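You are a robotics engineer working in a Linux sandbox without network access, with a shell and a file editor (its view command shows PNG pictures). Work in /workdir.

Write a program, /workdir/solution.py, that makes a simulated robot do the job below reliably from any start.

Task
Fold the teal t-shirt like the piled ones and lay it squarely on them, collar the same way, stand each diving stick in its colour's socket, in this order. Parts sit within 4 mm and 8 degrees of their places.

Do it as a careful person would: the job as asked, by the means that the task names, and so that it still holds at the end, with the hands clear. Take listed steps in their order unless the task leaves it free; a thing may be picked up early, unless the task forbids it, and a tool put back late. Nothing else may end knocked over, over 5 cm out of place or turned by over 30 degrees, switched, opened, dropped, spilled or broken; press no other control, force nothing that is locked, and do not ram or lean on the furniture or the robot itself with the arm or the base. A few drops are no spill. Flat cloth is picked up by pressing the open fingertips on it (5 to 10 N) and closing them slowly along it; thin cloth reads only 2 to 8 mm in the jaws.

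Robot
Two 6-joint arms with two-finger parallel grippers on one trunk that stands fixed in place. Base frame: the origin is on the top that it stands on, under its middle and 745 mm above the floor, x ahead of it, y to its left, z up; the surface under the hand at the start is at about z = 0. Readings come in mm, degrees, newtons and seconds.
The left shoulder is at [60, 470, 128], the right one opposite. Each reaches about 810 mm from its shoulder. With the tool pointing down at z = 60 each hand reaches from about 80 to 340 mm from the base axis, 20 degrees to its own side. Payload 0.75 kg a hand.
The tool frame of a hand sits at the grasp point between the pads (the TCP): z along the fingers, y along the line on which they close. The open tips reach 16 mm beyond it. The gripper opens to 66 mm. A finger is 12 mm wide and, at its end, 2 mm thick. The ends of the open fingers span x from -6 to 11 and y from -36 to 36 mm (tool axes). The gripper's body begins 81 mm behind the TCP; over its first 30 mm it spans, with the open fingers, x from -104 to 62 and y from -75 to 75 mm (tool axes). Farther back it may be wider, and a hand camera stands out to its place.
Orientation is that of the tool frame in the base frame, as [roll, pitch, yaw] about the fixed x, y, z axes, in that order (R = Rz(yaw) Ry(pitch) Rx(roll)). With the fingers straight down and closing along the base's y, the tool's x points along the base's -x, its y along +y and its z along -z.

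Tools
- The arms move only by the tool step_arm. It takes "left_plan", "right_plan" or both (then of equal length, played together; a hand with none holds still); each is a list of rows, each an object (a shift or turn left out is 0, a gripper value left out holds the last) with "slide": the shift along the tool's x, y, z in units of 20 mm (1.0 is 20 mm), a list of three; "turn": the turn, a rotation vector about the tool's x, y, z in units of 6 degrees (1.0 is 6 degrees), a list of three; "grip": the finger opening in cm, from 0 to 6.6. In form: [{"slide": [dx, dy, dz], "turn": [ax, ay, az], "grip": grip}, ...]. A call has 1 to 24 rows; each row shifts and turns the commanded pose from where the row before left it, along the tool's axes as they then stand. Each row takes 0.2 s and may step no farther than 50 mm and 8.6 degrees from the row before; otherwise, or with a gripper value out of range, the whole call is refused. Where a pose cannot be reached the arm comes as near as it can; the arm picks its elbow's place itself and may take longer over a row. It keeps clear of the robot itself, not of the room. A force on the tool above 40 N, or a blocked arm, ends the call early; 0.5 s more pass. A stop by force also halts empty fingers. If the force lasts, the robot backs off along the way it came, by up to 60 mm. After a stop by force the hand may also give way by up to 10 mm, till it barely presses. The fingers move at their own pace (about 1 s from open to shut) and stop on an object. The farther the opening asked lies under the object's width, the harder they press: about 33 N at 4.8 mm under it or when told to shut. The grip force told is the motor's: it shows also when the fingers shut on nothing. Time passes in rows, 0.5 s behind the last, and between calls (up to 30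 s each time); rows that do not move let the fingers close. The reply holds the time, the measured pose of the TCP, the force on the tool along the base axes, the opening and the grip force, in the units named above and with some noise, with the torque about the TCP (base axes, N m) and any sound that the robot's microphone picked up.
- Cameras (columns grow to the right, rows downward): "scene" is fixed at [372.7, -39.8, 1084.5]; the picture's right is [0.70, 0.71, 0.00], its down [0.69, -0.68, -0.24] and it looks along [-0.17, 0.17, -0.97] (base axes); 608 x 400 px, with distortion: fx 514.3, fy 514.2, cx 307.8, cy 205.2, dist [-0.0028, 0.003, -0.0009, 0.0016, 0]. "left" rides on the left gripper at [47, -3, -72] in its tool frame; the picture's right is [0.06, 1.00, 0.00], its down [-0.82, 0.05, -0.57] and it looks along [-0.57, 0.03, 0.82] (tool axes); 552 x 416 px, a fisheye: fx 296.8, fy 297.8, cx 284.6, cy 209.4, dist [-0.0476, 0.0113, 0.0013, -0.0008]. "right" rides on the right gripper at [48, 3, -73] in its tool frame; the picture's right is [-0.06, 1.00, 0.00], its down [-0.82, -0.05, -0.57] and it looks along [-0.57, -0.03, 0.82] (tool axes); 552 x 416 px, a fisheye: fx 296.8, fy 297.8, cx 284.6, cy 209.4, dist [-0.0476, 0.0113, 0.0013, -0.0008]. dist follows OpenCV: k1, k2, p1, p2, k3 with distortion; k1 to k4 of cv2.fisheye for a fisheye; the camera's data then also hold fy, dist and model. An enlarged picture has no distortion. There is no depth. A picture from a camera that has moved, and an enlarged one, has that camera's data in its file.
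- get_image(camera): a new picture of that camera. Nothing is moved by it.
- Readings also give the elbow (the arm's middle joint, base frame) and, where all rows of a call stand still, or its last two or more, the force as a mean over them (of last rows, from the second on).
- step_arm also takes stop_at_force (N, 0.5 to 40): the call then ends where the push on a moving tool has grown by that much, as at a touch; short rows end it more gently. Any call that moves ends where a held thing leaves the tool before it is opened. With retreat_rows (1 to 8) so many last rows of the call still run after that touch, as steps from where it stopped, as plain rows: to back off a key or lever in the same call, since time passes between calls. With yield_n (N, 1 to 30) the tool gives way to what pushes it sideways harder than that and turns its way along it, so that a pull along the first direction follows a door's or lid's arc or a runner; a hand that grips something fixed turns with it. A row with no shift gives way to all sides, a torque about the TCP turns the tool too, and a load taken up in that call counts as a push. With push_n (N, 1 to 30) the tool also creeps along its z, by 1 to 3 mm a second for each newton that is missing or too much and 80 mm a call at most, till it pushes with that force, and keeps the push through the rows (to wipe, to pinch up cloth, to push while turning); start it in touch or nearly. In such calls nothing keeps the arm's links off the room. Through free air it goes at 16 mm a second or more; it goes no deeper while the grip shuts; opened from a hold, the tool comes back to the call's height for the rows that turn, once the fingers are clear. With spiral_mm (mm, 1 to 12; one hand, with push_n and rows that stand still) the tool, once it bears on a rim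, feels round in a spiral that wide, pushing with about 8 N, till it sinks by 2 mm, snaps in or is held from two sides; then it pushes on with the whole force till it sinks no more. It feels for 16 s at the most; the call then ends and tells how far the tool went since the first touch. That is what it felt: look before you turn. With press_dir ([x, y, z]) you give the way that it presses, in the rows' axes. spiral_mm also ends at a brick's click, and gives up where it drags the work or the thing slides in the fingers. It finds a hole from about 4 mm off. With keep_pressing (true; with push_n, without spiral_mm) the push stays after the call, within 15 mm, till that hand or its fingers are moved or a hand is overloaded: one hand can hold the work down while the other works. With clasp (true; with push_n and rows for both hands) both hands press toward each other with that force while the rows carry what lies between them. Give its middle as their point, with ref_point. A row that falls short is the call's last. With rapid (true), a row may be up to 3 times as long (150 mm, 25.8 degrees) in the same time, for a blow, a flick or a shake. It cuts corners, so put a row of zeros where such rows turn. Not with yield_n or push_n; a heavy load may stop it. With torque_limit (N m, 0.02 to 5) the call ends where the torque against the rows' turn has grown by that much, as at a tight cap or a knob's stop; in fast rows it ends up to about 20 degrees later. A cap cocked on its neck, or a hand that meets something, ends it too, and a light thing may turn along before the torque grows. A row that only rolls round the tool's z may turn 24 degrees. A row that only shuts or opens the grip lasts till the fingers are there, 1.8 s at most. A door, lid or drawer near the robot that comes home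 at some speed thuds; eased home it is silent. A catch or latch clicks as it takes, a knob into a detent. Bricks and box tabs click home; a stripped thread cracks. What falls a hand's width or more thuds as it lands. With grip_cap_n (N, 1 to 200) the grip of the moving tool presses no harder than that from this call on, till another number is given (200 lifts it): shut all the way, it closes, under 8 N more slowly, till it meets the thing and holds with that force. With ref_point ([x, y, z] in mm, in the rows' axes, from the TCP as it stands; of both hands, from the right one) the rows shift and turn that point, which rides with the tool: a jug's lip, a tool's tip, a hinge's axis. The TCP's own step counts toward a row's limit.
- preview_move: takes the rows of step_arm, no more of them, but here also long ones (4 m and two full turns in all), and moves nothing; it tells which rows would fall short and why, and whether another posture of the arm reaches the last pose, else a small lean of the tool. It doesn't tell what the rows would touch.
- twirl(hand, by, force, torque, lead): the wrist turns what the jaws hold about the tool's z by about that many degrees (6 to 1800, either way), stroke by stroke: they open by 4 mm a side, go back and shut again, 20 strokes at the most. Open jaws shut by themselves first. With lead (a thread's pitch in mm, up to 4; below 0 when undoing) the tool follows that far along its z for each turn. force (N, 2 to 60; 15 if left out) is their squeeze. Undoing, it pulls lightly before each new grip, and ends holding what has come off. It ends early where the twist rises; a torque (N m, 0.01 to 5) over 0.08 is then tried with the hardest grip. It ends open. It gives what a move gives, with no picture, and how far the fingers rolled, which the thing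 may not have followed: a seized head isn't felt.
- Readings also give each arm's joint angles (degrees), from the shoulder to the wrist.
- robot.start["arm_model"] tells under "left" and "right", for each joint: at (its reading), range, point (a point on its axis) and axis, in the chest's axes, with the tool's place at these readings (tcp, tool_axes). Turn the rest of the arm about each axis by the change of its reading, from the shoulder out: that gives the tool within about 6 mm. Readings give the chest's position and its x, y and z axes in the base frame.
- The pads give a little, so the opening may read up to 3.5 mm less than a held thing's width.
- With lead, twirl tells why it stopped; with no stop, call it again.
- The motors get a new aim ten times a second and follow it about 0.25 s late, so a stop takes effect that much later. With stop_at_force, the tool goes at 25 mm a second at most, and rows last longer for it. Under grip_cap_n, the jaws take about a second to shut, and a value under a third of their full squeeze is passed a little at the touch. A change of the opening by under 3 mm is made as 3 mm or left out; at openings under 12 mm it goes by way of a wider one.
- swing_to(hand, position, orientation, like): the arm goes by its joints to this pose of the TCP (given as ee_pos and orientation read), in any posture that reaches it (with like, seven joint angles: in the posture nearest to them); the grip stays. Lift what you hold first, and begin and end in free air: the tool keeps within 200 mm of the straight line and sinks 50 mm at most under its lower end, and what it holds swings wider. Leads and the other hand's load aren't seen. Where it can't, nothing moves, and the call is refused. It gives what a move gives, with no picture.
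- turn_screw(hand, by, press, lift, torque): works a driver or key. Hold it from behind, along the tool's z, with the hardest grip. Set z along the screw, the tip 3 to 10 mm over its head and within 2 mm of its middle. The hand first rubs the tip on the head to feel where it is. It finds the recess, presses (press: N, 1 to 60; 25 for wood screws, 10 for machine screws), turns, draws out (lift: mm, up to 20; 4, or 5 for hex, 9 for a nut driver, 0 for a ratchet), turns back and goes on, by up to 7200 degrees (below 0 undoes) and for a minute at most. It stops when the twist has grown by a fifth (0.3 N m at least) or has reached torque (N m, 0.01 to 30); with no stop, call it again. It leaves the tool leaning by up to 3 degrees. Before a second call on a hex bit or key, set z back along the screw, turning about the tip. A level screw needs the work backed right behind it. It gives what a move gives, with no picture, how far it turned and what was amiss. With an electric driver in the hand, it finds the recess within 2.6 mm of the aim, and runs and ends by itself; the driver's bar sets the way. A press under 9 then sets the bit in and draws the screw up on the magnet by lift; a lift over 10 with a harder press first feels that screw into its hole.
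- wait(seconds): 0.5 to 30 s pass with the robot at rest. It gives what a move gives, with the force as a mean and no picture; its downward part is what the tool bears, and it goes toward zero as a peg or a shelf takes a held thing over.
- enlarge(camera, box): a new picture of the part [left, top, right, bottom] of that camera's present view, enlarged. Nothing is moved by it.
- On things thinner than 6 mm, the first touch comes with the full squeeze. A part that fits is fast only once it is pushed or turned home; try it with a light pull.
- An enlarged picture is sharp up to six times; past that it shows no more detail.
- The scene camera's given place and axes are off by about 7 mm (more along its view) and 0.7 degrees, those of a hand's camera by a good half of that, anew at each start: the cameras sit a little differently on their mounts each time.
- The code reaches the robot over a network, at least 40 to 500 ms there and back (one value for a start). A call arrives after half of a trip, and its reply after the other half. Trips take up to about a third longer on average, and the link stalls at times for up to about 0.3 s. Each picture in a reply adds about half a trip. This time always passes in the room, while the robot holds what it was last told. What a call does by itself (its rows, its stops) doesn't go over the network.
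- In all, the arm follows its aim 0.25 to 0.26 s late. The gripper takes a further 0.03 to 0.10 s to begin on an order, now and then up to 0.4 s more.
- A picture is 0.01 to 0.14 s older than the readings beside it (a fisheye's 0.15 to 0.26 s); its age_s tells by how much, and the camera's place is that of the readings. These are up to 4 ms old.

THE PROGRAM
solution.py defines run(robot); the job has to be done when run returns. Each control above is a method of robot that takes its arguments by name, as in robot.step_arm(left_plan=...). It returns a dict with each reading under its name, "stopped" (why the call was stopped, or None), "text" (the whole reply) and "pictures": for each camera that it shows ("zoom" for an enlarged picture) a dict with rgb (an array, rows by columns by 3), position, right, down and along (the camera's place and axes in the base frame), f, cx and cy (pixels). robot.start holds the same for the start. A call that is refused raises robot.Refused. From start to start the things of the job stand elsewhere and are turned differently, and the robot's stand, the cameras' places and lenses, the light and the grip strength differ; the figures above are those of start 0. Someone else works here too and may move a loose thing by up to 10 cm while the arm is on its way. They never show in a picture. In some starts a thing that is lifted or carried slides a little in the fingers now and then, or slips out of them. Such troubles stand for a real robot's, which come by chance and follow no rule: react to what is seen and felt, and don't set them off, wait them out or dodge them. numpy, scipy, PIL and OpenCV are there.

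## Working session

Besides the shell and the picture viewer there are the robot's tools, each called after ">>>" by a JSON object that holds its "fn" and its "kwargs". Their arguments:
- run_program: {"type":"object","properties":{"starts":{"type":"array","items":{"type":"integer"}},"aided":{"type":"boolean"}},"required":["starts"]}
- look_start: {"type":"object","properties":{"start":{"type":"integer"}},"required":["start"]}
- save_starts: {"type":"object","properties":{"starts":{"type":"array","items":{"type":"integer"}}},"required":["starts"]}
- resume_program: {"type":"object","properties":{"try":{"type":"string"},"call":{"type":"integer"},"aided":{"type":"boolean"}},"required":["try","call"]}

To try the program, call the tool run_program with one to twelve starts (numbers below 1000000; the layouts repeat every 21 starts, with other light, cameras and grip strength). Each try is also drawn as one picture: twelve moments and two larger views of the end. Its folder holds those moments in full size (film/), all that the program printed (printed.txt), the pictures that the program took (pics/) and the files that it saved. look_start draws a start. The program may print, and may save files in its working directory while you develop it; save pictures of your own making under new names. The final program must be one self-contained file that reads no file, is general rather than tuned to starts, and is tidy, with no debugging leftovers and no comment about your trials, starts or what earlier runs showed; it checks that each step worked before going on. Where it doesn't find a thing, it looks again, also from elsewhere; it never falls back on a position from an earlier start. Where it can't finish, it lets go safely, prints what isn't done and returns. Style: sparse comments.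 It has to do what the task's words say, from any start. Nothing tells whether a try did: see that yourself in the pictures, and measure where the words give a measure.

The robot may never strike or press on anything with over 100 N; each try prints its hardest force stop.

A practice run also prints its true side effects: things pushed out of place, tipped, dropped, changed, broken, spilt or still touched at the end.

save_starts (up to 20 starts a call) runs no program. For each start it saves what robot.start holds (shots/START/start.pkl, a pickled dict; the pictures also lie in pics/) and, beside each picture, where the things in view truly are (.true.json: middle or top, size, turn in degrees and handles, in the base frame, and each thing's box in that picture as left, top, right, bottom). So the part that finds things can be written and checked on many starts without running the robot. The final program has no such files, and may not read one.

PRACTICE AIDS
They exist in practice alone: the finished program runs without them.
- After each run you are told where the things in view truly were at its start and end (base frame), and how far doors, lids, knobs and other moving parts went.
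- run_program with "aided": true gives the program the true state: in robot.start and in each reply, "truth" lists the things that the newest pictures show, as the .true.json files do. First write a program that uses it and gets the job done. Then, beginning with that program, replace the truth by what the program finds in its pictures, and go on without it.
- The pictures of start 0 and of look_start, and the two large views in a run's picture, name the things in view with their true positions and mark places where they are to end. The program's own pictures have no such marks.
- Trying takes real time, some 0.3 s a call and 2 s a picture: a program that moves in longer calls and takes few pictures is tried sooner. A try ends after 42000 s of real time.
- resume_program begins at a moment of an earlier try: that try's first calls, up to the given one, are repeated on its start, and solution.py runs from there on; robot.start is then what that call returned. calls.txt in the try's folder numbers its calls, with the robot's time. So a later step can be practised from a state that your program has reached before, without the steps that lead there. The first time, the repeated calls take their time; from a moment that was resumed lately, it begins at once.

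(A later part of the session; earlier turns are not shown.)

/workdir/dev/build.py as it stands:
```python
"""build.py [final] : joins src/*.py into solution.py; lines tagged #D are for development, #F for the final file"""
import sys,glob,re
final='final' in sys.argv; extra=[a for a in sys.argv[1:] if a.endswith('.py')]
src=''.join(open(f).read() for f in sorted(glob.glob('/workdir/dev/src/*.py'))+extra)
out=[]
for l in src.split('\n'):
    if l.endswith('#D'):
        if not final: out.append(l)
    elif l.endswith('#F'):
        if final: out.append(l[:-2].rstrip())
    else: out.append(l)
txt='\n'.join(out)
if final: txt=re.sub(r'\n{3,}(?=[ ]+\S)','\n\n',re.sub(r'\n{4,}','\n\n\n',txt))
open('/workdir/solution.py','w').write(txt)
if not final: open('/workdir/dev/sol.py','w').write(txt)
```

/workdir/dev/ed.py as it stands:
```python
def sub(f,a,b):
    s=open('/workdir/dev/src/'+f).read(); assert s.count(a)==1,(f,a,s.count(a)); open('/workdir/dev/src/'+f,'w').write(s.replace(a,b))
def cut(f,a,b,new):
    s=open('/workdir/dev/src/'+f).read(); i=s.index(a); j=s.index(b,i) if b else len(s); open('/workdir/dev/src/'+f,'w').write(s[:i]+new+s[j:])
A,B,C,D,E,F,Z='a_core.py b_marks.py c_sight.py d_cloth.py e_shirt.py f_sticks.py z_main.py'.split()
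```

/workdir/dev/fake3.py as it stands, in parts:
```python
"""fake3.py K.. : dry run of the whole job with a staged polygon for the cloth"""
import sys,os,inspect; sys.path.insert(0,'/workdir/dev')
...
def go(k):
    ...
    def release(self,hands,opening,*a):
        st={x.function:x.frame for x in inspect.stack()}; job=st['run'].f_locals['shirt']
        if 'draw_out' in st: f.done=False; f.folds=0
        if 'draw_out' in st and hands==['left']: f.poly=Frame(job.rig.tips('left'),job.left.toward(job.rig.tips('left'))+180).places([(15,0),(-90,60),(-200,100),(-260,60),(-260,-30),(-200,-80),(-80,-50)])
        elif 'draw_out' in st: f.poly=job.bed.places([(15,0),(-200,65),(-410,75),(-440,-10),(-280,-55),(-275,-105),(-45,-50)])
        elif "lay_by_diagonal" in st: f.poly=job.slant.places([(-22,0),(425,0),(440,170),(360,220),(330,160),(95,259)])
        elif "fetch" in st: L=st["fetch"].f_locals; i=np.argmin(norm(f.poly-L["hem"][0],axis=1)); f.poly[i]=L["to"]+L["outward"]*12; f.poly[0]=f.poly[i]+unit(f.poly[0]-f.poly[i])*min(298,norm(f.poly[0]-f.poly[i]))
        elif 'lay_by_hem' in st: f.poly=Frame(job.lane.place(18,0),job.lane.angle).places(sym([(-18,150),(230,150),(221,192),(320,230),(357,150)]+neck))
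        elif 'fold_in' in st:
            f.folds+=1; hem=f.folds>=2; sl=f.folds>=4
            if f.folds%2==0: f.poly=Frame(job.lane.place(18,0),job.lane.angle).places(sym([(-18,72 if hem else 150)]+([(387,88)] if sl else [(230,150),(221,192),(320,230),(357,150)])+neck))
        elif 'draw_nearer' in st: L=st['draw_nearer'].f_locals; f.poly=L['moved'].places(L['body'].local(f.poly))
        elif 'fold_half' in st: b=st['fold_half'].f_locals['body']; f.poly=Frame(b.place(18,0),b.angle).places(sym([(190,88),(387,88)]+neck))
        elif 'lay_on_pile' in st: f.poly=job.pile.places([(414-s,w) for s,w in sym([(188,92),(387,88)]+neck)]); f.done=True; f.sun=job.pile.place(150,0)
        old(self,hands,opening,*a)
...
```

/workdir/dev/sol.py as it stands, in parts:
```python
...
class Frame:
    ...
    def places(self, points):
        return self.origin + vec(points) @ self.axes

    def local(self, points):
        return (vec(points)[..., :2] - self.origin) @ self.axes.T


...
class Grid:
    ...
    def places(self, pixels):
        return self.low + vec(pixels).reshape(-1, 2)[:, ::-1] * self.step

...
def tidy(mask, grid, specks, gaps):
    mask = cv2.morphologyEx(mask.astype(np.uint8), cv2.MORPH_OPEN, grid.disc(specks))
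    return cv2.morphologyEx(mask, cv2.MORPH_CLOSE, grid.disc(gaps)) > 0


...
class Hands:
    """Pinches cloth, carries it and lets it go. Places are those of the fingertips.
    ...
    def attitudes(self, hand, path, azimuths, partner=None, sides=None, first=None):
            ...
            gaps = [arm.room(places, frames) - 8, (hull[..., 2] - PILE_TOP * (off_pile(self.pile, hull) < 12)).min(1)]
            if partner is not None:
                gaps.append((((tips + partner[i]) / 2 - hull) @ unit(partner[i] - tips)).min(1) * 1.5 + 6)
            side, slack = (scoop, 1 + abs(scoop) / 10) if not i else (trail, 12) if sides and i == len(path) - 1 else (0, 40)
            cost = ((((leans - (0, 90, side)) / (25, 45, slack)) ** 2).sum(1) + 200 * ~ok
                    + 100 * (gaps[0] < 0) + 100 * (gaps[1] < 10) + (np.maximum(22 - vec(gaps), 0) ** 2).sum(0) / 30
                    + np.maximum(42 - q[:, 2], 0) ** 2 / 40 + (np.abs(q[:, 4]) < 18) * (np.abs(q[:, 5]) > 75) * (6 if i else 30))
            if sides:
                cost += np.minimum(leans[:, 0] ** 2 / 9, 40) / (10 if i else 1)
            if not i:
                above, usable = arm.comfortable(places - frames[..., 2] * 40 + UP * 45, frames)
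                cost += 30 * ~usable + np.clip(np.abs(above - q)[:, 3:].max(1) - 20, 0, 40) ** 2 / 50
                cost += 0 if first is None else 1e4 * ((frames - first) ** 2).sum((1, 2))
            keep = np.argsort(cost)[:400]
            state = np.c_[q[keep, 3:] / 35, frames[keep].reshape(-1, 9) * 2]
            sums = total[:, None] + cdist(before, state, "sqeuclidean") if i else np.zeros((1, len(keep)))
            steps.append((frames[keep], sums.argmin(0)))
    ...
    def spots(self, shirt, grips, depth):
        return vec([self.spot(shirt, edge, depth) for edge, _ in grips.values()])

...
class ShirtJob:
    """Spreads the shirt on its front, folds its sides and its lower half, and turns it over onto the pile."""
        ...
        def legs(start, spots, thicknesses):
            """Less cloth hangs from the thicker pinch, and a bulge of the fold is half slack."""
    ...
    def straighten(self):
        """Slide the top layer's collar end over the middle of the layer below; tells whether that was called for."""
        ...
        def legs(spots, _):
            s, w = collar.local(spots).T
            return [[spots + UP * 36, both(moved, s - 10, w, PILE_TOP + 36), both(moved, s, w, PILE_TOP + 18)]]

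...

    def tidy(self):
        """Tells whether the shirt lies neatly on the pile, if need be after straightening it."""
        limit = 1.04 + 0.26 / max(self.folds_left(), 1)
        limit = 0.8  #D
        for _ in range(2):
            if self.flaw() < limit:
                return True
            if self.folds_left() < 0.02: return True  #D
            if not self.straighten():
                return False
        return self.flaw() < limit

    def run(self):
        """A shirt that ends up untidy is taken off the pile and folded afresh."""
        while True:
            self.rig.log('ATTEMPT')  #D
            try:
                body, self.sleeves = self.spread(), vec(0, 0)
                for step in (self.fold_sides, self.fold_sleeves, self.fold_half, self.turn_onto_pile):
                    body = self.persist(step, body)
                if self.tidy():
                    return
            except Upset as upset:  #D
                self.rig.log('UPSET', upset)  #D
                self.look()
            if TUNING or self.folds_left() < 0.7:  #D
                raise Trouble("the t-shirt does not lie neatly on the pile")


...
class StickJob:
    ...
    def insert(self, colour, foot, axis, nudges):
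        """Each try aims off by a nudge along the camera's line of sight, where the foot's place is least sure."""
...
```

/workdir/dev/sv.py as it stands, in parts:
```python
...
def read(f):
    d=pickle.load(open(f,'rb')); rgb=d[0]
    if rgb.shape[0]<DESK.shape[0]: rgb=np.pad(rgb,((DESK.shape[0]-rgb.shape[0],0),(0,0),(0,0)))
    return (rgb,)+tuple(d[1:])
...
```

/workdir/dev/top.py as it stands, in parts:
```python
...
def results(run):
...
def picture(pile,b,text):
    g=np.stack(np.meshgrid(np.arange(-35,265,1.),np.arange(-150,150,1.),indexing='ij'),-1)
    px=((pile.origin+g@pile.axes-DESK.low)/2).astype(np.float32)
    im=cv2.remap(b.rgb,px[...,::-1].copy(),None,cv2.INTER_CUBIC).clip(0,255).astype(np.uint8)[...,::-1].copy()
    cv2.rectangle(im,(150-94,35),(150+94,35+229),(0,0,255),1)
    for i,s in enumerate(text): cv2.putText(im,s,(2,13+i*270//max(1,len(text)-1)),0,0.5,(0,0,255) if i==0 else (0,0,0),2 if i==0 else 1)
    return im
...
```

```bash
cd /workdir/dev; sed -n 260,501p src/a_core.py
```

```text
    "green": (85, 145, 0.33), "blue": (215, 245, 0.35), "purple": (255, 300, 0.35),
    "teal": (160, 208, 0.27),
}
FINGER = vec([3, 30, 19], [12, 30, 19], [12, 38, 19], [18, 80, -45], [-20, 85, -81], [-20, 33, -65], [-8, 30, 0])


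class Grid:
    """A top view's raster: rows run along x, columns along y."""

    def __init__(self, low, high, step):
        self.low, self.step = vec(low[:2]), step
        self.xy = np.stack(np.meshgrid(np.arange(low[0], high[0], step), np.arange(low[1], high[1], step),
                                       indexing="ij"), -1)
        self.shape = self.xy.shape[:2]

    def places(self, pixels):
        return self.low + vec(pixels).reshape(-1, 2)[:, ::-1] * self.step

    def pixels(self, places):
        return (((vec(places)[..., :2] - self.low) / self.step)[..., ::-1]).round().astype(np.int32)

    def fill(self, polygon):
        return cv2.fillPoly(np.zeros(self.shape, np.uint8), [self.pixels(polygon)], 1) > 0

    def disc(self, diameter):
        return cv2.getStructuringElement(cv2.MORPH_ELLIPSE, (int(diameter / self.step) | 1,) * 2)

    def outlines(self, mask):
        found = cv2.findContours(mask.astype(np.uint8), cv2.RETR_EXTERNAL, cv2.CHAIN_APPROX_NONE)[0]
        return [self.places(c) for c in sorted(found, key=cv2.contourArea, reverse=True)]


class View:
    """A hand camera's picture, with the fingers masked out."""

    def __init__(self, picture, arm, q, tool, opening=66):
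        self.picture, self.arm, self.q = picture, arm, q
        self.given = vec(picture["position"]), np.column_stack([picture[k] for k in ("right", "down", "along")])
        self.clear = np.zeros(picture["rgb"].shape[:2], np.uint8)
        cv2.circle(self.clear, (round(picture["cx"]), round(picture["cy"])), round(picture["f"]), 1, -1)
        self.clear[[0, -1]] = self.clear[:, [0, -1]] = 0
        edge = np.vstack([np.linspace(a, b, 8) for a, b in zip(FINGER, np.roll(FINGER, -1, 0))])
        edge[:, 1] -= (66 - opening) / 2
        for side in (1, -1):
            outline = self.pixels(tool[0] + (edge * [1, side, 1]) @ tool[1].T, self.given)
            cv2.fillPoly(self.clear, [outline.round().astype(np.int32)], 0)
        self.rgb = picture["rgb"].astype(np.float32)

    def pose(self, error=None):
        error = self.arm.error if error is None else error
        p, frame = self.arm.shifted(self.given, self.q, error[:6])
        return p + frame @ error[6:9], frame @ turned(error[9:])

    def pixels(self, points, pose=None):
        p, frame = pose or self.pose()
        x, y, z = ((vec(points).reshape(-1, 3) - p) @ frame).T
        r = np.hypot(x, y) + 1e-9
        angle = np.minimum(np.arctan2(r, z), 1.7)
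        scale = angle * np.polyval([*self.picture["dist"][3::-1], 1], angle ** 2) / r
        return np.column_stack([x * scale * self.picture["f"] + self.picture["cx"],
                                y * scale * self.picture["fy"] + self.picture["cy"]])

    def sample(self, points):
        """The colours seen at a raster of places, and which of them are in sight."""
        uv = self.pixels(points).astype(np.float32).reshape(*points.shape[:2], 2)
        return (cv2.remap(self.rgb, uv, None, cv2.INTER_LINEAR),
                cv2.remap(self.clear, uv, None, cv2.INTER_NEAREST) > 0)

    def top(self, grid, z):
        return self.sample(np.dstack([grid.xy, np.full(grid.shape, z)]))

    def balance(self, gain):
        """White-balance on the table's wood, or with the given gain where little of it shows."""
        rgb, seen = self.top(Grid((120, -700), (500, 600), 10), 0)
        hue, saturation, value = cv2.cvtColor(rgb, cv2.COLOR_RGB2HSV).transpose(2, 0, 1)
        wood = seen & (np.abs(hue - 32) < 12) & (np.abs(saturation - 0.42) < 0.2) & (value > 20) & (value < 250)
        if wood.sum() > 300:
            gain = WOOD / np.median(rgb[wood], 0)
        self.rgb = (self.rgb * gain).astype(np.float32)
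        return gain


def coloured(rgb, name, strictness=1.0):
    hue, saturation, value = cv2.cvtColor(rgb, cv2.COLOR_RGB2HSV).transpose(2, 0, 1)
    low, high, least = COLOURS[name]
    return ((hue - low) % 360 < high - low) & (saturation > least * strictness) & (value > 22)


def tidy(mask, grid, specks, gaps):
    mask = cv2.morphologyEx(mask.astype(np.uint8), cv2.MORPH_OPEN, grid.disc(specks))
    return cv2.morphologyEx(mask, cv2.MORPH_CLOSE, grid.disc(gaps)) > 0


def measure(outline):
    """Middle, long direction, length, width and area of an outline's convex hull."""
    hull = cv2.convexHull(outline.astype(np.float32))
    m = cv2.moments(hull)
    if m["m00"] < 1:
        return outline[0], vec(1, 0), 0.0, 0.0, 0.0
    along = bearing(heading((m["mu20"] - m["mu02"], 2 * m["mu11"])) / 2)
    return (vec(m["m10"], m["m01"]) / m["m00"], along, np.ptp(outline @ along),
            np.ptp(outline @ left_of(along)), m["m00"])


# ---------------------------------------------------------------- robot

class Rig:
    """Moves the hands and takes pictures. Poses are true ones, corrected by the arms' calibration."""

    def __init__(self, robot):
        self.robot, self.last, self.started = robot, robot.start, time.time()
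        self.arms = {name: Arm(name, robot.start) for name in ("left", "right")}
        self.gain, self.stuck = {name: np.ones(3) for name in self.arms}, set()
        self.calls, self.t0, self.truth = 0, time.time(), {t['name']: t for t in robot.start.get('truth', [])}  #D

    def log(self, *a):  #D
        with open('log.txt', 'a') as f:  #D
            print(f'[{self.calls} t={self.last["t"]} r={time.time() - self.t0:.0f}]', *[np.round(x, 1).tolist() if isinstance(x, (np.ndarray, float)) else x for x in a], file=f)  #D

    def state(self, tag, hands=('left', 'right')):  #D
        self.log(tag, *[f"{h[0]}:{tips_of(self.pose(h)).round().astype(int).tolist()} F{self.force(h).round().astype(int).tolist()} w{self.width(h)} g{self.last[h + '_grasp_force']}" for h in hands], (self.last['stopped'] or '')[:200])  #D

    def peek(self):  #D
        r = self.robot.get_image(camera='scene')  #D
        t = {t['name']: t for t in r.get('truth', [])}.get('teal t-shirt')  #D
        pickle.dump((r['pictures']['scene'], t, [self.tips(h) for h in self.arms]), open(f'p{self.calls:03d}.pkl', 'wb'))  #D
        if t: self.log('   HELD', vec(t['own_corners']).astype(int).tolist(), t['neck'])  #D

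    def joints(self, hand):
        return np.delete(vec(self.last[hand + "_joint angles"]), 2)

    def read_pose(self, hand):
        roll, pitch, yaw = self.last[hand + "_orientation"]
        return vec(self.last[hand + "_ee_pos"]), spin("z", yaw) @ spin("y", pitch) @ spin("x", roll)

    def pose(self, hand):
        arm = self.arms[hand]
        return arm.shifted(self.read_pose(hand), self.joints(hand), arm.error[:6])

    def tips(self, hand):
        return tips_of(self.pose(hand))

    def width(self, hand):
        return self.last[hand + "_width"]

    def force(self, hand):
        return vec(self.last[hand + "_contact_force"])

    def step(self, plans, **options):
        """Play rows; tells whether they ran to their end."""
        self.last = self.robot.step_arm(**{hand + "_plan": rows for hand, rows in plans.items()}, **options)
        self.calls += 1  #D
        self.truth.update({t['name']: t for t in self.last.get('truth', [])})  #D
        if self.last["stopped"]: self.state('STOP', plans)  #D
        return not self.last["stopped"]

    def move(self, left=None, right=None, stride=47, rest=0):
        """Take the hands, in step, through their waypoints (place, frame[, opening]); tells whether they got there."""
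        ways = {h: w if isinstance(w, list) else [w] for h, w in (("left", left), ("right", right)) if w is not None}
        if not ways:
            return True
        for hand in ways:
            self.unlock(hand)
        start, tracks, openings, share = {h: self.read_pose(h) for h in ways}, {}, {}, np.linspace(0, 1, 25)[1:]
        for hand, points in ways.items():
            arm, q, track = self.arms[hand], self.joints(hand), [start[hand]]
            for point in points:
                end, goal = arm.nearest(point[:2], q)
                if norm(end[0] - point[0]) + norm(turn_between(end[1], point[1])) > 5: self.log('   nudged', hand, point[0], end[0], norm(turn_between(end[1], point[1])))  #D
                path, q = arm.route(q, track[-1], arm.shifted(end, goal, -arm.error[:6]))
                track += [along_path(track[-1:] + path, t) for t in share]
            tracks[hand], openings[hand] = track, [point[2:] for point in points]
        cost = np.max([[max(norm(a[0] - b[0]) / stride, norm(turn_between(a[1], b[1])) / 8.0, 1e-5)
                        for a, b in zip(track, track[1:])] for track in tracks.values()], 0)
        spent = np.r_[0, np.cumsum(cost)]
        times = np.interp(np.linspace(0, spent[-1], int(spent[-1]) + 2)[1:], spent, np.linspace(0, 1, len(spent)))
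        plans = {}
        for hand, track in tracks.items():
            poses = [start[hand]] + [along_path(track, t) for t in times]
            plans[hand] = [row(a[1].T @ (b[0] - a[0]), turn_between(a[1], b[1]),
                               *openings[hand][int(t * len(openings[hand]) - 1e-6)])
                           for a, b, t in zip(poses, poses[1:], times)] + [row()] * rest
        for i in range(0, len(times) + rest, 24):
            done, t = self.step({hand: rows[i:i + 24] for hand, rows in plans.items()}), times[min(i + 23, len(times) - 1)]
            behind = {h for h, track in tracks.items() if norm(self.read_pose(h)[0] - along_path(track, t)[0]) > 55}
            self.stuck = self.stuck.difference(tracks).union(behind if done else ())
            if behind or not done:
                self.log('SHORT', i, len(times), [(self.read_pose(h)[0] - along_path(track, t)[0]).round().tolist() for h, track in tracks.items()], self.last.get('text', '')[:900].replace('\n', ' '))  #D
                return False
        return True

    def unlock(self, hand):
        """An elbow or a wrist that has snapped straight only comes free in a move by the joints."""
        arm, q = self.arms[hand], self.joints(hand)
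        if q[2] < arm.BEND - 3:
            q[1:3] = q[1] - 35, 55
        elif hand in self.stuck and abs(q[4]) < 15:
            q[1], q[3:] = q[1] - 25, (0, 35, np.clip(q[3] + q[5], -120, 120))
        else:
            return
        self.log('UNLOCK', hand, self.joints(hand), q)  #D
        place, frame = arm.forward(q)
        with suppress(self.robot.Refused):
            self.last = self.robot.swing_to(hand=hand, position=place.tolist(), like=np.insert(q, 2, 0).tolist(),
                                            orientation=Rotation.from_matrix(frame).as_euler("xyz", True).tolist())

    def settle(self, tolerance, tries, **goals):
        """Make up for the joints' sag and friction."""
        for _ in range(tries):
            off = {h: goal[:2] for h, goal in goals.items() if norm(self.pose(h)[0] - goal[0]) > tolerance}
            if not off or not self.move(**off):
                break

    def grip(self, hands, opening, rows=3):
        return self.step({h: [row(opening=opening)] * rows for h in hands})

    def look(self, hand):
        r = self.robot.get_image(camera=hand)  #D
        self.calls += 1  #D
        self.truth.update({t['name']: t for t in r.get('truth', [])})  #D
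        picture = r["pictures"][hand]  #D
        picture = self.robot.get_image(camera=hand)["pictures"][hand]  #F
        view = View(picture, self.arms[hand], self.joints(hand), self.read_pose(hand), self.width(hand))
        self.gain[hand] = view.balance(self.gain[hand])
        pickle.dump((picture, hand, self.joints(hand), self.read_pose(hand), self.arms[hand].error, self.gain[hand], self.truth, self.width(hand)), open(f'v{self.calls:03d}.pkl', 'wb'))  #D
        return view


def row(slide=(0, 0, 0.02), turn=(0, 0, 0), opening=None):
    step = {"slide": [float(x) / 20 for x in slide], "turn": [float(x) / 6 for x in turn]}
    return step if opening is None else {**step, "grip": float(opening) / 10}


def viewing_pose(arm, target, distance, swing=0.0, slant=0.0, roll=0.0):
    """Tool pose that has the target in the part of the picture that the fingers leave free.

    The line of sight leans by slant from the vertical, away from the shoulder turned by swing.
    """
    azimuth = arm.toward(target) + swing
    sight = aim(azimuth, 90 - slant, roll)
    frame = sight @ spin("y", 15)
    return vec(target) - sight[:, 2] * distance - frame @ CAMERA, frame
```

```bash
cd /workdir/dev; python h.py in v 1 5 7 14 15 | grep -A5 -B1 -E "twist +-?(16|30|50)" | cut -c1-200 | head -60
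```

```text
  right far 399 q0  56  19 119  56  50 -120 cam.y -0.5 bad 0 low 26
   twist -50  -8   0   0   0
   lean   24  18  10  10   0
   fwd   -29 -12 -10 -10 -20
   low    26  72  93  67  39
 1 b  6 cost    3 gap   0 
  right far 172 q0  31  -5 144  10  60  19 cam.y -0.1 bad 0 low 30
--
  right far 526 q0  59  26 103  25  20 -36 cam.y -0.8 bad 0 low 29
   twist -50  -8   0   0   0   0   0  -0
   lean  -21  -7  -0  -0  -0  -0  -0  -0
   fwd   -25 -21 -20 -20 -20 -20 -20 -30
   low    29  59  94 108 123 103  83  35
 5 b 24 cost    2 gap   0 
  right far 437 q0  18  25  96   0  59  -6 cam.y -0.4 bad 0 low 35
--
  right far 429 q0  68  22 103  25  54 -97 cam.y -0.5 bad 0 low 35
   twist -30  -8   0   0   0
   lean   17   9   0   0   0
   fwd   -10 -11 -20 -20 -20
   low    35  75  88  63  39
 7 b  0 cost    4 gap   0 
  right far 173 q0  33   3 140  19  68 -159 cam.y -0.0 bad 0 low 26
--
  right far 437 q0  83  23 100 -11  54  74 cam.y -0.3 bad 0 low 36
   twist -16   0   0   0   0
   lean  -10 -10 -10 -10 -10
   fwd    -3 -10 -10 -10 -20
   low    39  75  92  67  36
14 b  0 cost    4 gap   0 
  right far 176 q0  36   3 141  21  67 -157 cam.y -0.0 bad 0 low 26
--
  right far 594 q0  62  54  44 -20  78 -99 cam.y -0.3 bad 0 low 20
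   twist -16   0   0   0   0   0   0  -8
   lean  -19 -10 -10 -10 -10 -10 -10 -13
   fwd     5  -0  -0  -0  -0  -0 -10 -18
   low    20  48  66 123 138 117  90  41
14 b  0 cost    2 gap   0 
  right far 345 q0  16  10 119  -0  51  16 cam.y 0.0 bad 0 low 35
--
  right far 580 q0  50  51  51  20  75  95 cam.y 0.7 bad 0 low 34
   twist  50   8   0   0   0   0   0   0
   lean   13   9  10  10  10  10  10  10
   fwd   -15 -11 -10 -10 -10 -10 -20 -29
   low    37  67 100 115 130 109  82  34
15 b  0 cost    2 gap   0 
  right far 336 q0  19   9 121  -0  50  19 cam.y 0.0 bad 0 low 35
```

```bash
cd /workdir/dev; python - <<'EOF'
from ed import *
sub(D,"np.minimum(leans[:, 0] ** 2 / 9, 40)","np.minimum(leans[:, 0] ** 2 / 9, 25 + np.abs(leans[:, 0]) / 2)")
EOF
python build.py; cat top.py; cat src/c_sight.py
```

```text
"""top.py OUT RUN[:starts].. : every judged result in the pile's frame, with measures"""
import sys,glob,re,pickle,ast; sys.path.insert(0,'/workdir/dev')
from sol import *
def results(run):
    for d in sorted(glob.glob(f'/workdir/runs/{run}_start*')):
        L=open(d+'/log.txt').read().splitlines(); n=0
        for l in L:
            m=re.search(r'\] pile (\[.*?\]) (\S+) (\S+)',l)
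            if m: c,a,ln=vec(ast.literal_eval(m[1])),float(m[2]),float(m[3]); pile=Frame(c+bearing(a)*(ln/2+5-PILE_LENGTH),a)
            if '] survey' in l: f=f'{d}/s{int(l[1:].split()[0]):03d}.pkl'
            if '] RESULT' in l:
                rgb,o,t,z=pickle.load(open(f,'rb')); n+=1
                yield d.split('start')[-1]+'abcdefgh'[n-1],pile,Blob(o,rgb.astype(np.float32),np.ones(DESK.shape,bool)),t
def picture(pile,b,text):
    g=np.stack(np.meshgrid(np.arange(-35,265,1.),np.arange(-150,150,1.),indexing='ij'),-1)
    px=((pile.origin+g@pile.axes-DESK.low)/2).astype(np.float32)
    im=cv2.remap(b.rgb,px[...,::-1].copy(),None,cv2.INTER_CUBIC).clip(0,255).astype(np.uint8)[...,::-1].copy()
    cv2.rectangle(im,(150-94,35),(150+94,35+229),(0,0,255),1)
    for i,s in enumerate(text): cv2.putText(im,s,(2,13+i*270//max(1,len(text)-1)),0,0.5,(0,0,255) if i==0 else (0,0,0),2 if i==0 else 1)
    return im
if __name__=='__main__':
    ims=[]
    for run in sys.argv[2:]:
        for k,pile,b,t in results(run): ims.append(picture(pile,b,[k]))
    ims+=[ims[0]*0]*(-len(ims)%6)
    cv2.imwrite(sys.argv[1],np.vstack([np.hstack(ims[i:i+6]) for i in range(0,len(ims),6)]))


# ---------------------------------------------------------------- seeing the shirts

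DESK = Grid((-100, -780), (660, 460), 2.0)
PILE_LENGTH, PILE_WIDTH, PILE_TOP = 229.0, 189.0, 42.0
NECKLINE = (0, 20, 35, 49, 60, 150), (0, 2, 8, 17, 8, -36)
NECK_DEPTH, NECK_POINT = 17.0, 49.0


def mosaic(views, grid, z):
    """Top view pieced together from the steepest sight of each spot, and where there is one."""
    rgb, best = np.zeros((*grid.shape, 3), np.float32), np.full(grid.shape, 0.55)
    for view in views:
        part, seen = view.top(grid, z)
        eye = view.pose()[0]
        steep = seen * (eye[2] - z) / np.hypot(norm(grid.xy - eye[:2], axis=2), eye[2] - z)
        better = steep > best
        rgb[better], best[better] = part[better], steep[better]
    return rgb, best > 0.55


def even(outline, step=2.0):
    """A closed outline, smoothed, counter-clockwise and with evenly spaced points."""
    ring = sum(np.roll(outline, i, 0) for i in (-1, 0, 1)) / 3
    if cv2.contourArea(ring.astype(np.float32), oriented=True) < 0:
        ring = ring[::-1]
    ring = np.vstack([ring, ring[:1]])
    run = np.r_[0, np.cumsum(norm(np.diff(ring, axis=0), axis=1))]
    return np.column_stack([np.interp(np.arange(0, run[-1], step), run, ring[:, i]) for i in (0, 1)])


class Blob:
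    """A thing's outline in a top view."""

    def __init__(self, outline, rgb, seen):
        self.rgb, self.seen, self.mask, self.outline = rgb, seen, DESK.fill(outline), even(outline)
        self.middle, self.area = DESK.xy[self.mask].mean(0), self.mask.sum() * DESK.step ** 2
        inside = cv2.erode(seen.astype(np.uint8), DESK.disc(10)) > 0
        self.cut = outline[~inside[tuple(DESK.pixels(outline).T[::-1])]]
        inner, outer = (cv2.distanceTransform(m.astype(np.uint8), cv2.DIST_L2, 5) for m in (self.mask, ~self.mask))
        self.depths = (inner - outer) * DESK.step

    def depth(self, p):
        return self.depths[tuple(DESK.pixels(p)[::-1])]

    def farthest(self, way, among=None):
        points = self.outline if among is None else self.outline[among]
        reach = points @ way
        middle = np.median(points[reach > reach.max() - 4], 0)
        return points[np.argmin(norm(points - middle, axis=1))]

    def inset(self, p, depth):
        """The place nearest to p that lies that far inside the outline."""
        places = DESK.xy[self.depths >= min(depth, self.depths.max())]
        distances = norm(places - p, axis=1)
        return places[distances < distances.min() + 1].mean(0)

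    def corners(self, bluntest=0.41, size=60):
        """Outline indices of the convex corners, with the share of a disc that each one fills."""
        disc = DESK.disc(size).astype(np.float32)
        cover = cv2.filter2D(self.mask.astype(np.float32), -1, disc / disc.sum())
        share = cover[tuple(DESK.pixels(self.outline).T[::-1])]
        share = sum(np.roll(share, i) for i in range(-2, 3)) / 5 + np.linspace(0, 1e-4, len(share))
        least = np.min([np.roll(share, i) for i in range(-17, 18) if i], 0)
        return [(i, share[i]) for i in np.flatnonzero((share < least) & (share < bluntest))]

    def stretch(self, i, j):
        """The outline from index i on to index j."""
        return np.roll(self.outline, -i, 0)[:(j - i) % len(self.outline) + 1]


def survey(rig, hand, spots, select, z, others=(), views=()):
    """Pictures from above until the thing that select() picks is seen whole; None if it is nowhere."""
    views, spots, others, blob = [v for v in views if v is not None], list(spots), list(others), None
    for _ in range(10):
        views += [v for v in (look_at(rig, hand, at(spot, np.min(z)), 400) for spot in spots) if v is not None]
        blob = select(views, *mosaic(views, DESK, z))
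        if blob is not None and len(blob.cut) > 2 and len(views) < 7:
            spots = [blob.cut[np.argmin(norm(blob.cut - blob.cut.mean(0), axis=1))] + [7 * len(views), 0]]
        elif blob is None and others:
            spots = [others.pop(0)]
        else:
            break
    if blob is not None:
        blob.views, blob.height = views, z
        pickle.dump((np.clip(blob.rgb, 0, 255).astype(np.uint8), blob.outline, rig.truth.get('teal t-shirt'), np.min(z)), open(f's{rig.calls:03d}.pkl', 'wb'))  #D
        rig.log('survey', hand, len(views), 'area', round(blob.area), 'cut', len(blob.cut))  #D
    return blob


def pick_shirt(views, rgb, seen):
    mask = tidy(coloured(rgb, "teal") & seen, DESK, 6, 10)
    blobs = [Blob(o, rgb, seen) for o in DESK.outlines(mask)[:4] if len(o) > 100]
    dark = [b for b in blobs if np.median(rgb[b.mask].max(1)) < 190 and b.middle[0] < 580 and b.area > 2500]
    return dark[0] if dark else None


def revised(shirt, view, z):
    """The shirt's outline brought up to date with a close view of a part of it."""
    rgb, seen = view.top(DESK, z)
    eye, teal = view.pose()[0], coloured(rgb, "teal")
    seen &= (norm(DESK.xy - eye[:2], axis=2) < 2.2 * (eye[2] - z)) & (teal | (rgb.max(2) > 70))
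    outlines = DESK.outlines(tidy(np.where(seen, teal, shirt.mask), DESK, 6, 10))
    return Blob(outlines[0], rgb, seen) if outlines else shirt


def find_peak(shirt):
    """The corner to lift a heap by: a sharp one that stands apart from the others, as the neck's points do."""
    corners = [(shirt.outline[i], share) for i, share in shirt.corners()]

    def merit(corner):
        apart = min([norm(p - corner[0]) for p, _ in corners if p is not corner[0]] + [130])
        return apart / 1200 + norm(corner[0] - shirt.middle) / 1500 - corner[1]

    find_peak.merits = sorted(round(merit(c), 3) for c in corners)[::-1]  #D
    return max(corners, key=merit)[0] if corners else shirt.farthest(vec(1, -1))


def find_hem(shirt, near, slack):
    """The hem's left and right corner: the ends of a long straight edge.

    The frame near tells, within slack, where the right corner is and which way the shirt runs from there.
    """
    best, hem = np.inf, None
    for (i, first), (j, second) in itertools.permutations(shirt.corners(), 2):
        edge = shirt.stretch(i, j)
        chord = edge[-1] - edge[0]
        bend = np.abs((edge - edge[0]) @ left_of(unit(chord))).max()
        skew, off = abs(wrap(heading(chord) + 90 - near.angle)), norm(edge[-1] - near.origin)
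        if 205 < norm(chord) < 328 and bend < 45 and skew < 14 + slack / 4 and off < slack and shirt.area > 55000:
            cost = off / 60 + (first + second) * 6 + bend / 30 + skew / 40 + abs(norm(chord) - 295) / 40
            if cost < best:
                best, hem = cost, (edge[0], edge[-1])
    return hem


def find_collar(shirt, span, limit, near=None, radius=0.0, turn=0.0):
    """Frame between the neck's two points, facing out of the shirt; None if the outline has no such shape.

    The neckline and the shoulders are matched as far as span to either side, anywhere or close to the frame near.
    """
    w = np.r_[2:62:4, 66:span:8]
    shape = np.tile(np.interp(w, *NECKLINE), 2) + 1j * np.r_[w, -w]
    ring = shirt.outline @ (1, 1j)
    outward = np.angle((np.roll(ring, -25) - np.roll(ring, 25)) / 1j, deg=True)
    i, twist, out = np.mgrid[:len(ring), -12:13:2, -3:4:3].reshape(3, -1)
    angles = outward[i] + twist
    ways = np.exp(1j * np.radians(angles))
    middles = ring[i] + ways * out
    allowed = np.ones(len(i), bool) if near is None else (
        (abs(middles + ways * NECK_DEPTH - complex(*near.origin)) < radius) & (abs(wrap(angles - near.angle)) < turn))
    points = (middles[allowed, None] + ways[allowed, None] * shape - complex(*DESK.low)) / DESK.step
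    costs = np.minimum(np.abs(map_coordinates(shirt.depths, [points.real, points.imag], order=1, cval=8)), 8).mean(1)
    find_collar.best = costs.min(initial=np.inf)  #D
    if costs.min(initial=np.inf) > limit:
        return None
    best = np.flatnonzero(allowed)[costs.argmin()]
    origin = middles[best] + ways[best] * NECK_DEPTH
    return Frame((origin.real, origin.imag), angles[best])


def sun_print(rgb, seen):
    return tidy(coloured(rgb, "yellow") & seen, DESK, 30, 1)


def face_up(shirt):
    return (coloured(shirt.rgb, "yellow") & (shirt.depths > 12)).sum() * DESK.step ** 2 > 1500


def creases(shirt, sun, frame):
    """Area of the narrow shadows on a folded shirt's top, apart from its collar and its print."""
    plain = (shirt.depths > 8) & (frame.local(DESK.xy)[..., 0] > 65) & (cv2.dilate(sun.astype(np.uint8), DESK.disc(14)) == 0)
    green = cv2.GaussianBlur(shirt.rgb[..., 1], (0, 0), 1.0)
    shade = (cv2.morphologyEx(green, cv2.MORPH_CLOSE, DESK.disc(22)) - green)[plain]
    return (shade > 0.2 * np.median(green[plain])).sum() * DESK.step ** 2


def pick_pile(views, rgb, seen):
    """The pale blob round a yellow print."""
    _, saturation, value = cv2.cvtColor(rgb, cv2.COLOR_RGB2HSV).transpose(2, 0, 1)
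    for sun in DESK.outlines(sun_print(rgb, seen))[:3]:
        middle, _, length, width, _ = measure(sun)
        radius = norm(DESK.xy - middle, axis=2)
        about = seen & (radius > 55) & (radius < 110) & ~coloured(rgb, "teal")
        if not 45 < width < length + 1 < 100 or about.sum() < 3000:
            continue
        white, wood = np.percentile(saturation[about], 25), np.median(saturation[seen & (radius > 150)])
        pale = seen & (saturation < (white + wood) / 2) & (value > 0.55 * np.median(value[about]))
        mask = tidy(tidy((pale & (radius < 215)) | (radius < 46), DESK, 4, 16), DESK, 30, 1)
        for outline in DESK.outlines(mask):
            if white < wood - 0.1 and DESK.fill(outline)[radius < 3].all():
                blob = Blob(outline, rgb, seen)
                blob.print = middle
                return blob
    return None


def squared(outline, angle):
    """Frame at the middle of the near edge of the rectangle that fits an outline, and its length and width."""
    def sides(a):
        s, w = Frame((0, 0), a).local(outline).T
        return np.percentile(s, [6, 90]), np.percentile(w, [10, 90]), s, w

    def misfit(a):
        (near, far), (right, left), s, w = sides(a)
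        return np.minimum(np.abs([s - near, s - far, w - right, w - left]).min(0), 8).mean()

    angle = min(angle + np.arange(-30, 30, 0.5), key=misfit)
    (near, far), (right, left), _, _ = sides(angle)
    return Frame(Frame((0, 0), angle).place(near, (right + left) / 2), angle), far - near, left - right


def find_pile(rig, spot=vec(220, 80)):
    """The pile's frame: it starts in the middle of the collar edge and runs toward the fold."""
    for _ in range(4):
        blob = survey(rig, "left", [spot], pick_pile, PILE_TOP - 10, [(220, -60), (200, 220), (350, 80), (250, -220)])
        if blob is None:
            break
        frame, length, width = squared(blob.outline, heading(blob.print - blob.middle))
        rig.log('pile', frame.place(length / 2, 0), frame.angle, length, width, rig.truth.get('folded white t-shirt'))  #D
        if norm(blob.middle - spot) < 70 and abs(length - PILE_LENGTH) < 40 and abs(width - PILE_WIDTH) < 30:
            return Frame(frame.place(length + 5 - PILE_LENGTH, 0), frame.angle)
        spot = blob.middle + (0, 0 if norm(blob.middle - spot) > 30 else 45)
    raise Trouble("the pile was not found")


def table_edge(views):
    """How far ahead the table ends; a guess on the safe side if that does not show."""
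    strip, total, count = Grid((420, -620), (660, 460), 2.0), 0, 0
    for view in views:
        (rgb, seen), eye = view.top(strip, 0), view.pose()[0]
        seen &= norm(strip.xy - eye[:2], axis=2) < 1.5 * eye[2]
        shade, pairs = np.log(rgb + 10), seen[4:] & seen[:-4]
        total += norm((np.clip(shade[4:] - shade[:-4], -0.25, 0.25) * pairs[..., None]).sum(1), axis=1)
        count += pairs.sum(1)
    steps = total / np.maximum(count, 150)
    return strip.xy[steps.argmax() + 2, 0, 0] if steps.max() > 0.15 else 520.0
```

```bash
cd /workdir/dev; python - <<'EOF'
from ed import *
sub(E,"def tidy(self):","def neaten(self):"); sub(E,"if self.tidy():","if self.neaten():")
EOF
python build.py; cat > t_str.py <<'EOF'
import sys; sys.path.insert(0,'/workdir/dev')
from top import *
import h as H
ims=[]
for run in sys.argv[2:]:
    for k,pile,b,t in results(run):
        j=ShirtJob.__new__(ShirtJob); j.pile=pile; j.shirt=b; logs=[]
        j.rig=type('R',(),{'log':lambda s,*a:logs.append(a)})(); j.hands=Hands(j.rig,pile,None,560); got={}
        j.hands.plan=lambda *a:(0,None); j.look_at_pile=lambda:None
        def tr(shirt,grips,legs,opening,depth,*a):
            sp=j.hands.spots(shirt,grips,depth); got['sp']=sp; got['to']=legs(sp,0)[-1][-1]
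        j.hands.transport=tr
        r=j.straighten(); L=[l for l in logs if l[0]=='STRAIGHTEN?']
        im=picture(pile,b,[k,('b%.0f t%.0f'%(L[0][7],L[0][11]) if L else 'no collar')])
        P=lambda p:tuple(int(x) for x in (pile.local(p)+(35,150))[::-1])
        if got:
            for a,c in zip(got['sp'],got['to']): cv2.arrowedLine(im,P(a),P(c),(0,255,255),2,tipLength=.3); cv2.circle(im,P(a),3,(255,0,255),-1)
        ims.append(im)
ims+=[ims[0]*0]*(-len(ims)%7)
cv2.imwrite(sys.argv[1],np.vstack([np.hstack(ims[i:i+7]) for i in range(0,len(ims),7)]))
EOF
python t_str.py /tmp/a.png 022 023 024
```

```text
(no output)
```

View /tmp/a.png

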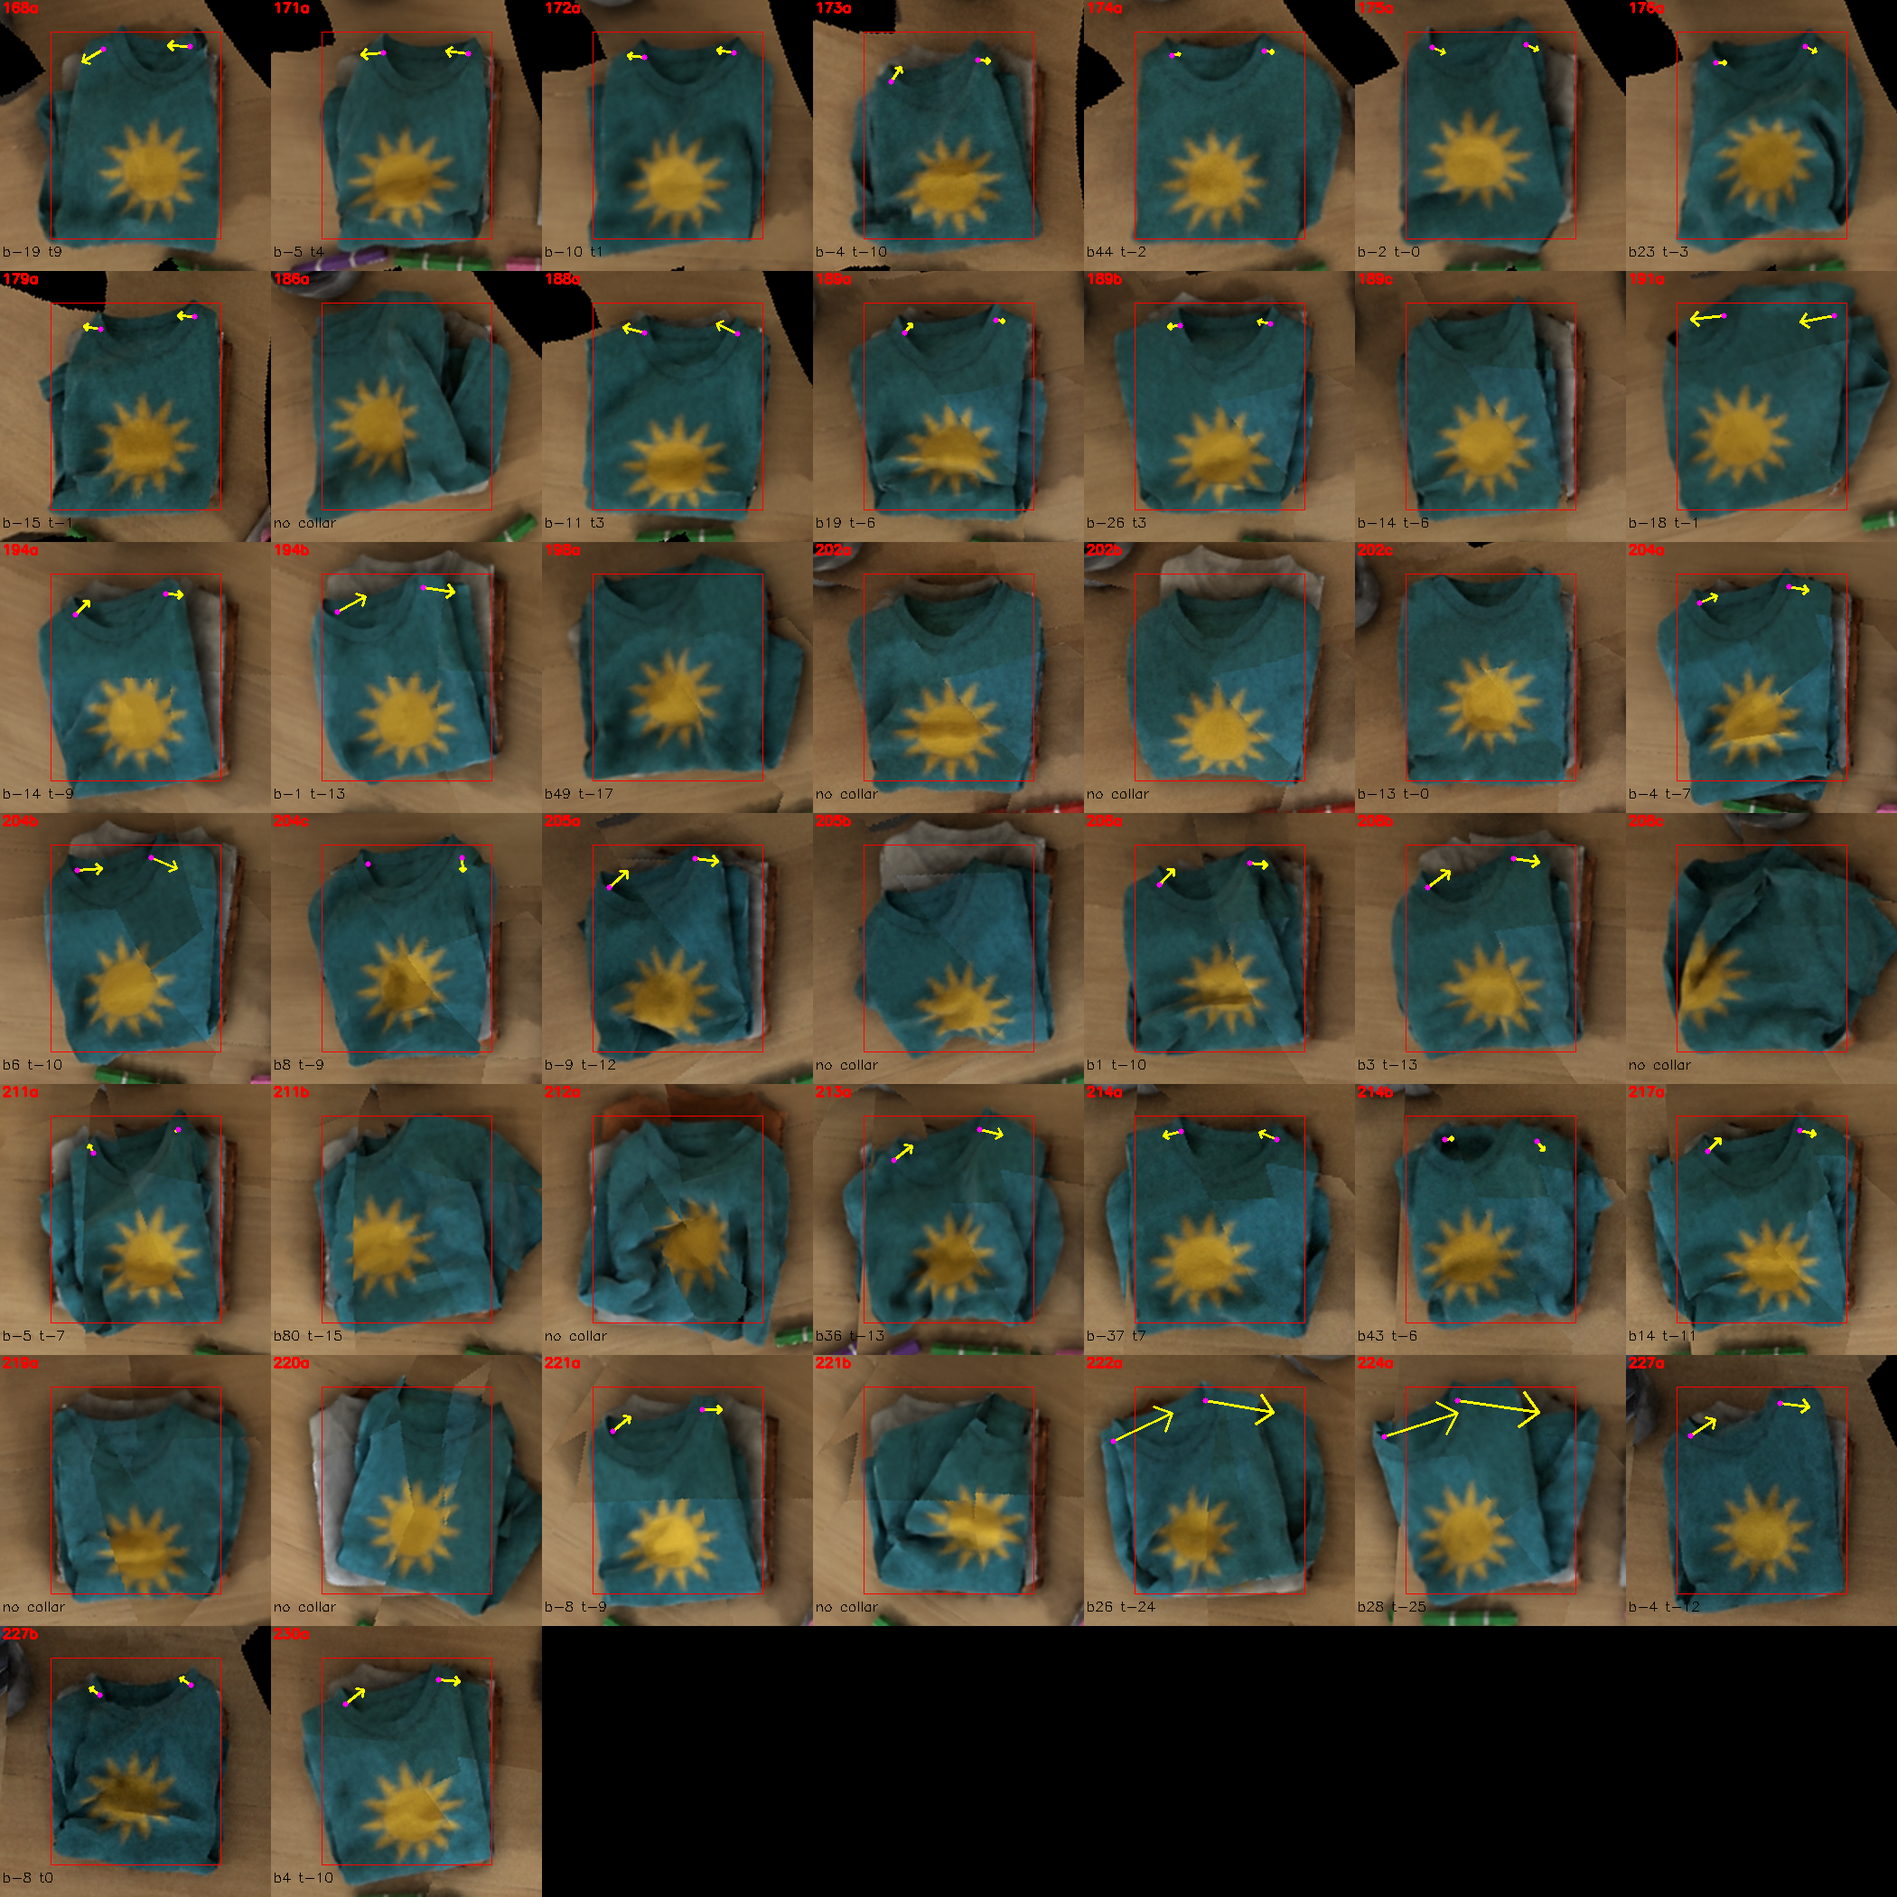

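```bash
cd /workdir/dev; python - <<'EOF'
s=open('fake3.py').read()
s=s.replace("""        elif 'lay_on_pile' in st: f.poly=job.pile.places([(414-s,w) for s,w in sym([(188,92),(387,88)]+neck)])""","""        elif 'straighten' in st: f.poly=job.pile.places([(414-s,w) for s,w in sym([(188,92),(387,88)]+neck)])
        elif 'lay_on_pile' in st: f.poly=job.pile.places([(414-s,w+(s-188)*0.12) for s,w in sym([(188,92),(387,88)]+neck)])""")
s=s.replace("""        if 'draw_out' in st: f.done=False""","""        if 'draw_out' in st: f.done=False""")
open('fake3.py','w').write(s)
EOF
(python fake3.py 1 > /tmp/f1.txt 2>&1 &  python fake3.py 6 > /tmp/f2.txt 2>&1; wait); cat /tmp/f1.txt /tmp/f2.txt; grep -E "RESULT|STRAIGHT|UPSET|TROUBLE|Trace|TRANSFER|HALF|nudged|SHORT" /tmp/fake_start1/log.txt /tmp/fake_start6/log.txt | cut -c1-260
```

```text
EXC KeyError('scene_ee_pos') [('get_image', 45), ('pose', 15)]
1 end 342.3 False
EXC KeyError('scene_ee_pos') [('get_image', 45), ('pose', 15)]
6 end 337.3 False
/tmp/fake_start1/log.txt:[155 t=232.1 r=19]    nudged right [433.2, -80.6, 85.5] [433.2, -80.6, 85.5] 12.0
/tmp/fake_start1/log.txt:[155 t=232.1 r=19]    nudged right [431.6, -65.7, 160.0] [431.6, -65.7, 160.0] 24.0
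/tmp/fake_start1/log.txt:[160 t=238.0 r=19] HALF [15.7, 15.0] [54.8, -48.6] to [383.3, 384.0] shift -5.8
/tmp/fake_start1/log.txt:[175 t=262.9 r=20]    nudged left [556.3, -119.7, 38.2] [549.9, -112.0, 38.2] 8.0
/tmp/fake_start1/log.txt:[175 t=262.9 r=21]    nudged right [578.2, -239.5, 43.1] [578.2, -239.5, 43.1] 8.0
/tmp/fake_start1/log.txt:[175 t=262.9 r=21]    nudged right [587.2, -247.0, 90.2] [587.2, -247.0, 90.2] 16.0
/tmp/fake_start1/log.txt:[175 t=262.9 r=21]    nudged right [598.0, -256.1, 160.0] [598.0, -256.1, 160.0] 24.0
/tmp/fake_start1/log.txt:[185 t=279.4 r=21] TRANSFER size 221.0 178.2 angle -1.0
/tmp/fake_start1/log.txt:[222 t=333.1 r=28] Traceback (most recent call last):
/tmp/fake_start6/log.txt:[135 t=198.7 r=26]    nudged right [378.9, -38.7, 102.7] [378.9, -38.7, 102.7] 8.0
/tmp/fake_start6/log.txt:[159 t=231.5 r=27] HALF [15.6, 15.8] [52.1, -53.4] to [383.4, 383.2] shift -5.7
/tmp/fake_start6/log.txt:[174 t=256.2 r=28]    nudged left [537.7, -125.6, 38.7] [537.7, -125.6, 38.7] 8.0
/tmp/fake_start6/log.txt:[174 t=256.2 r=28]    nudged right [581.5, -242.1, 43.1] [581.5, -242.1, 43.1] 12.0
/tmp/fake_start6/log.txt:[174 t=256.2 r=28]    nudged right [590.8, -249.1, 90.2] [590.8, -249.1, 90.2] 16.0
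/tmp/fake_start6/log.txt:[174 t=256.2 r=28]    nudged right [602.1, -257.6, 160.0] [602.1, -257.6, 160.0] 28.0
/tmp/fake_start6/log.txt:[182 t=271.0 r=28] TRANSFER size 219.8 176.8 angle -0.8
/tmp/fake_start6/log.txt:[219 t=327.5 r=35] Traceback (most recent call last):
```

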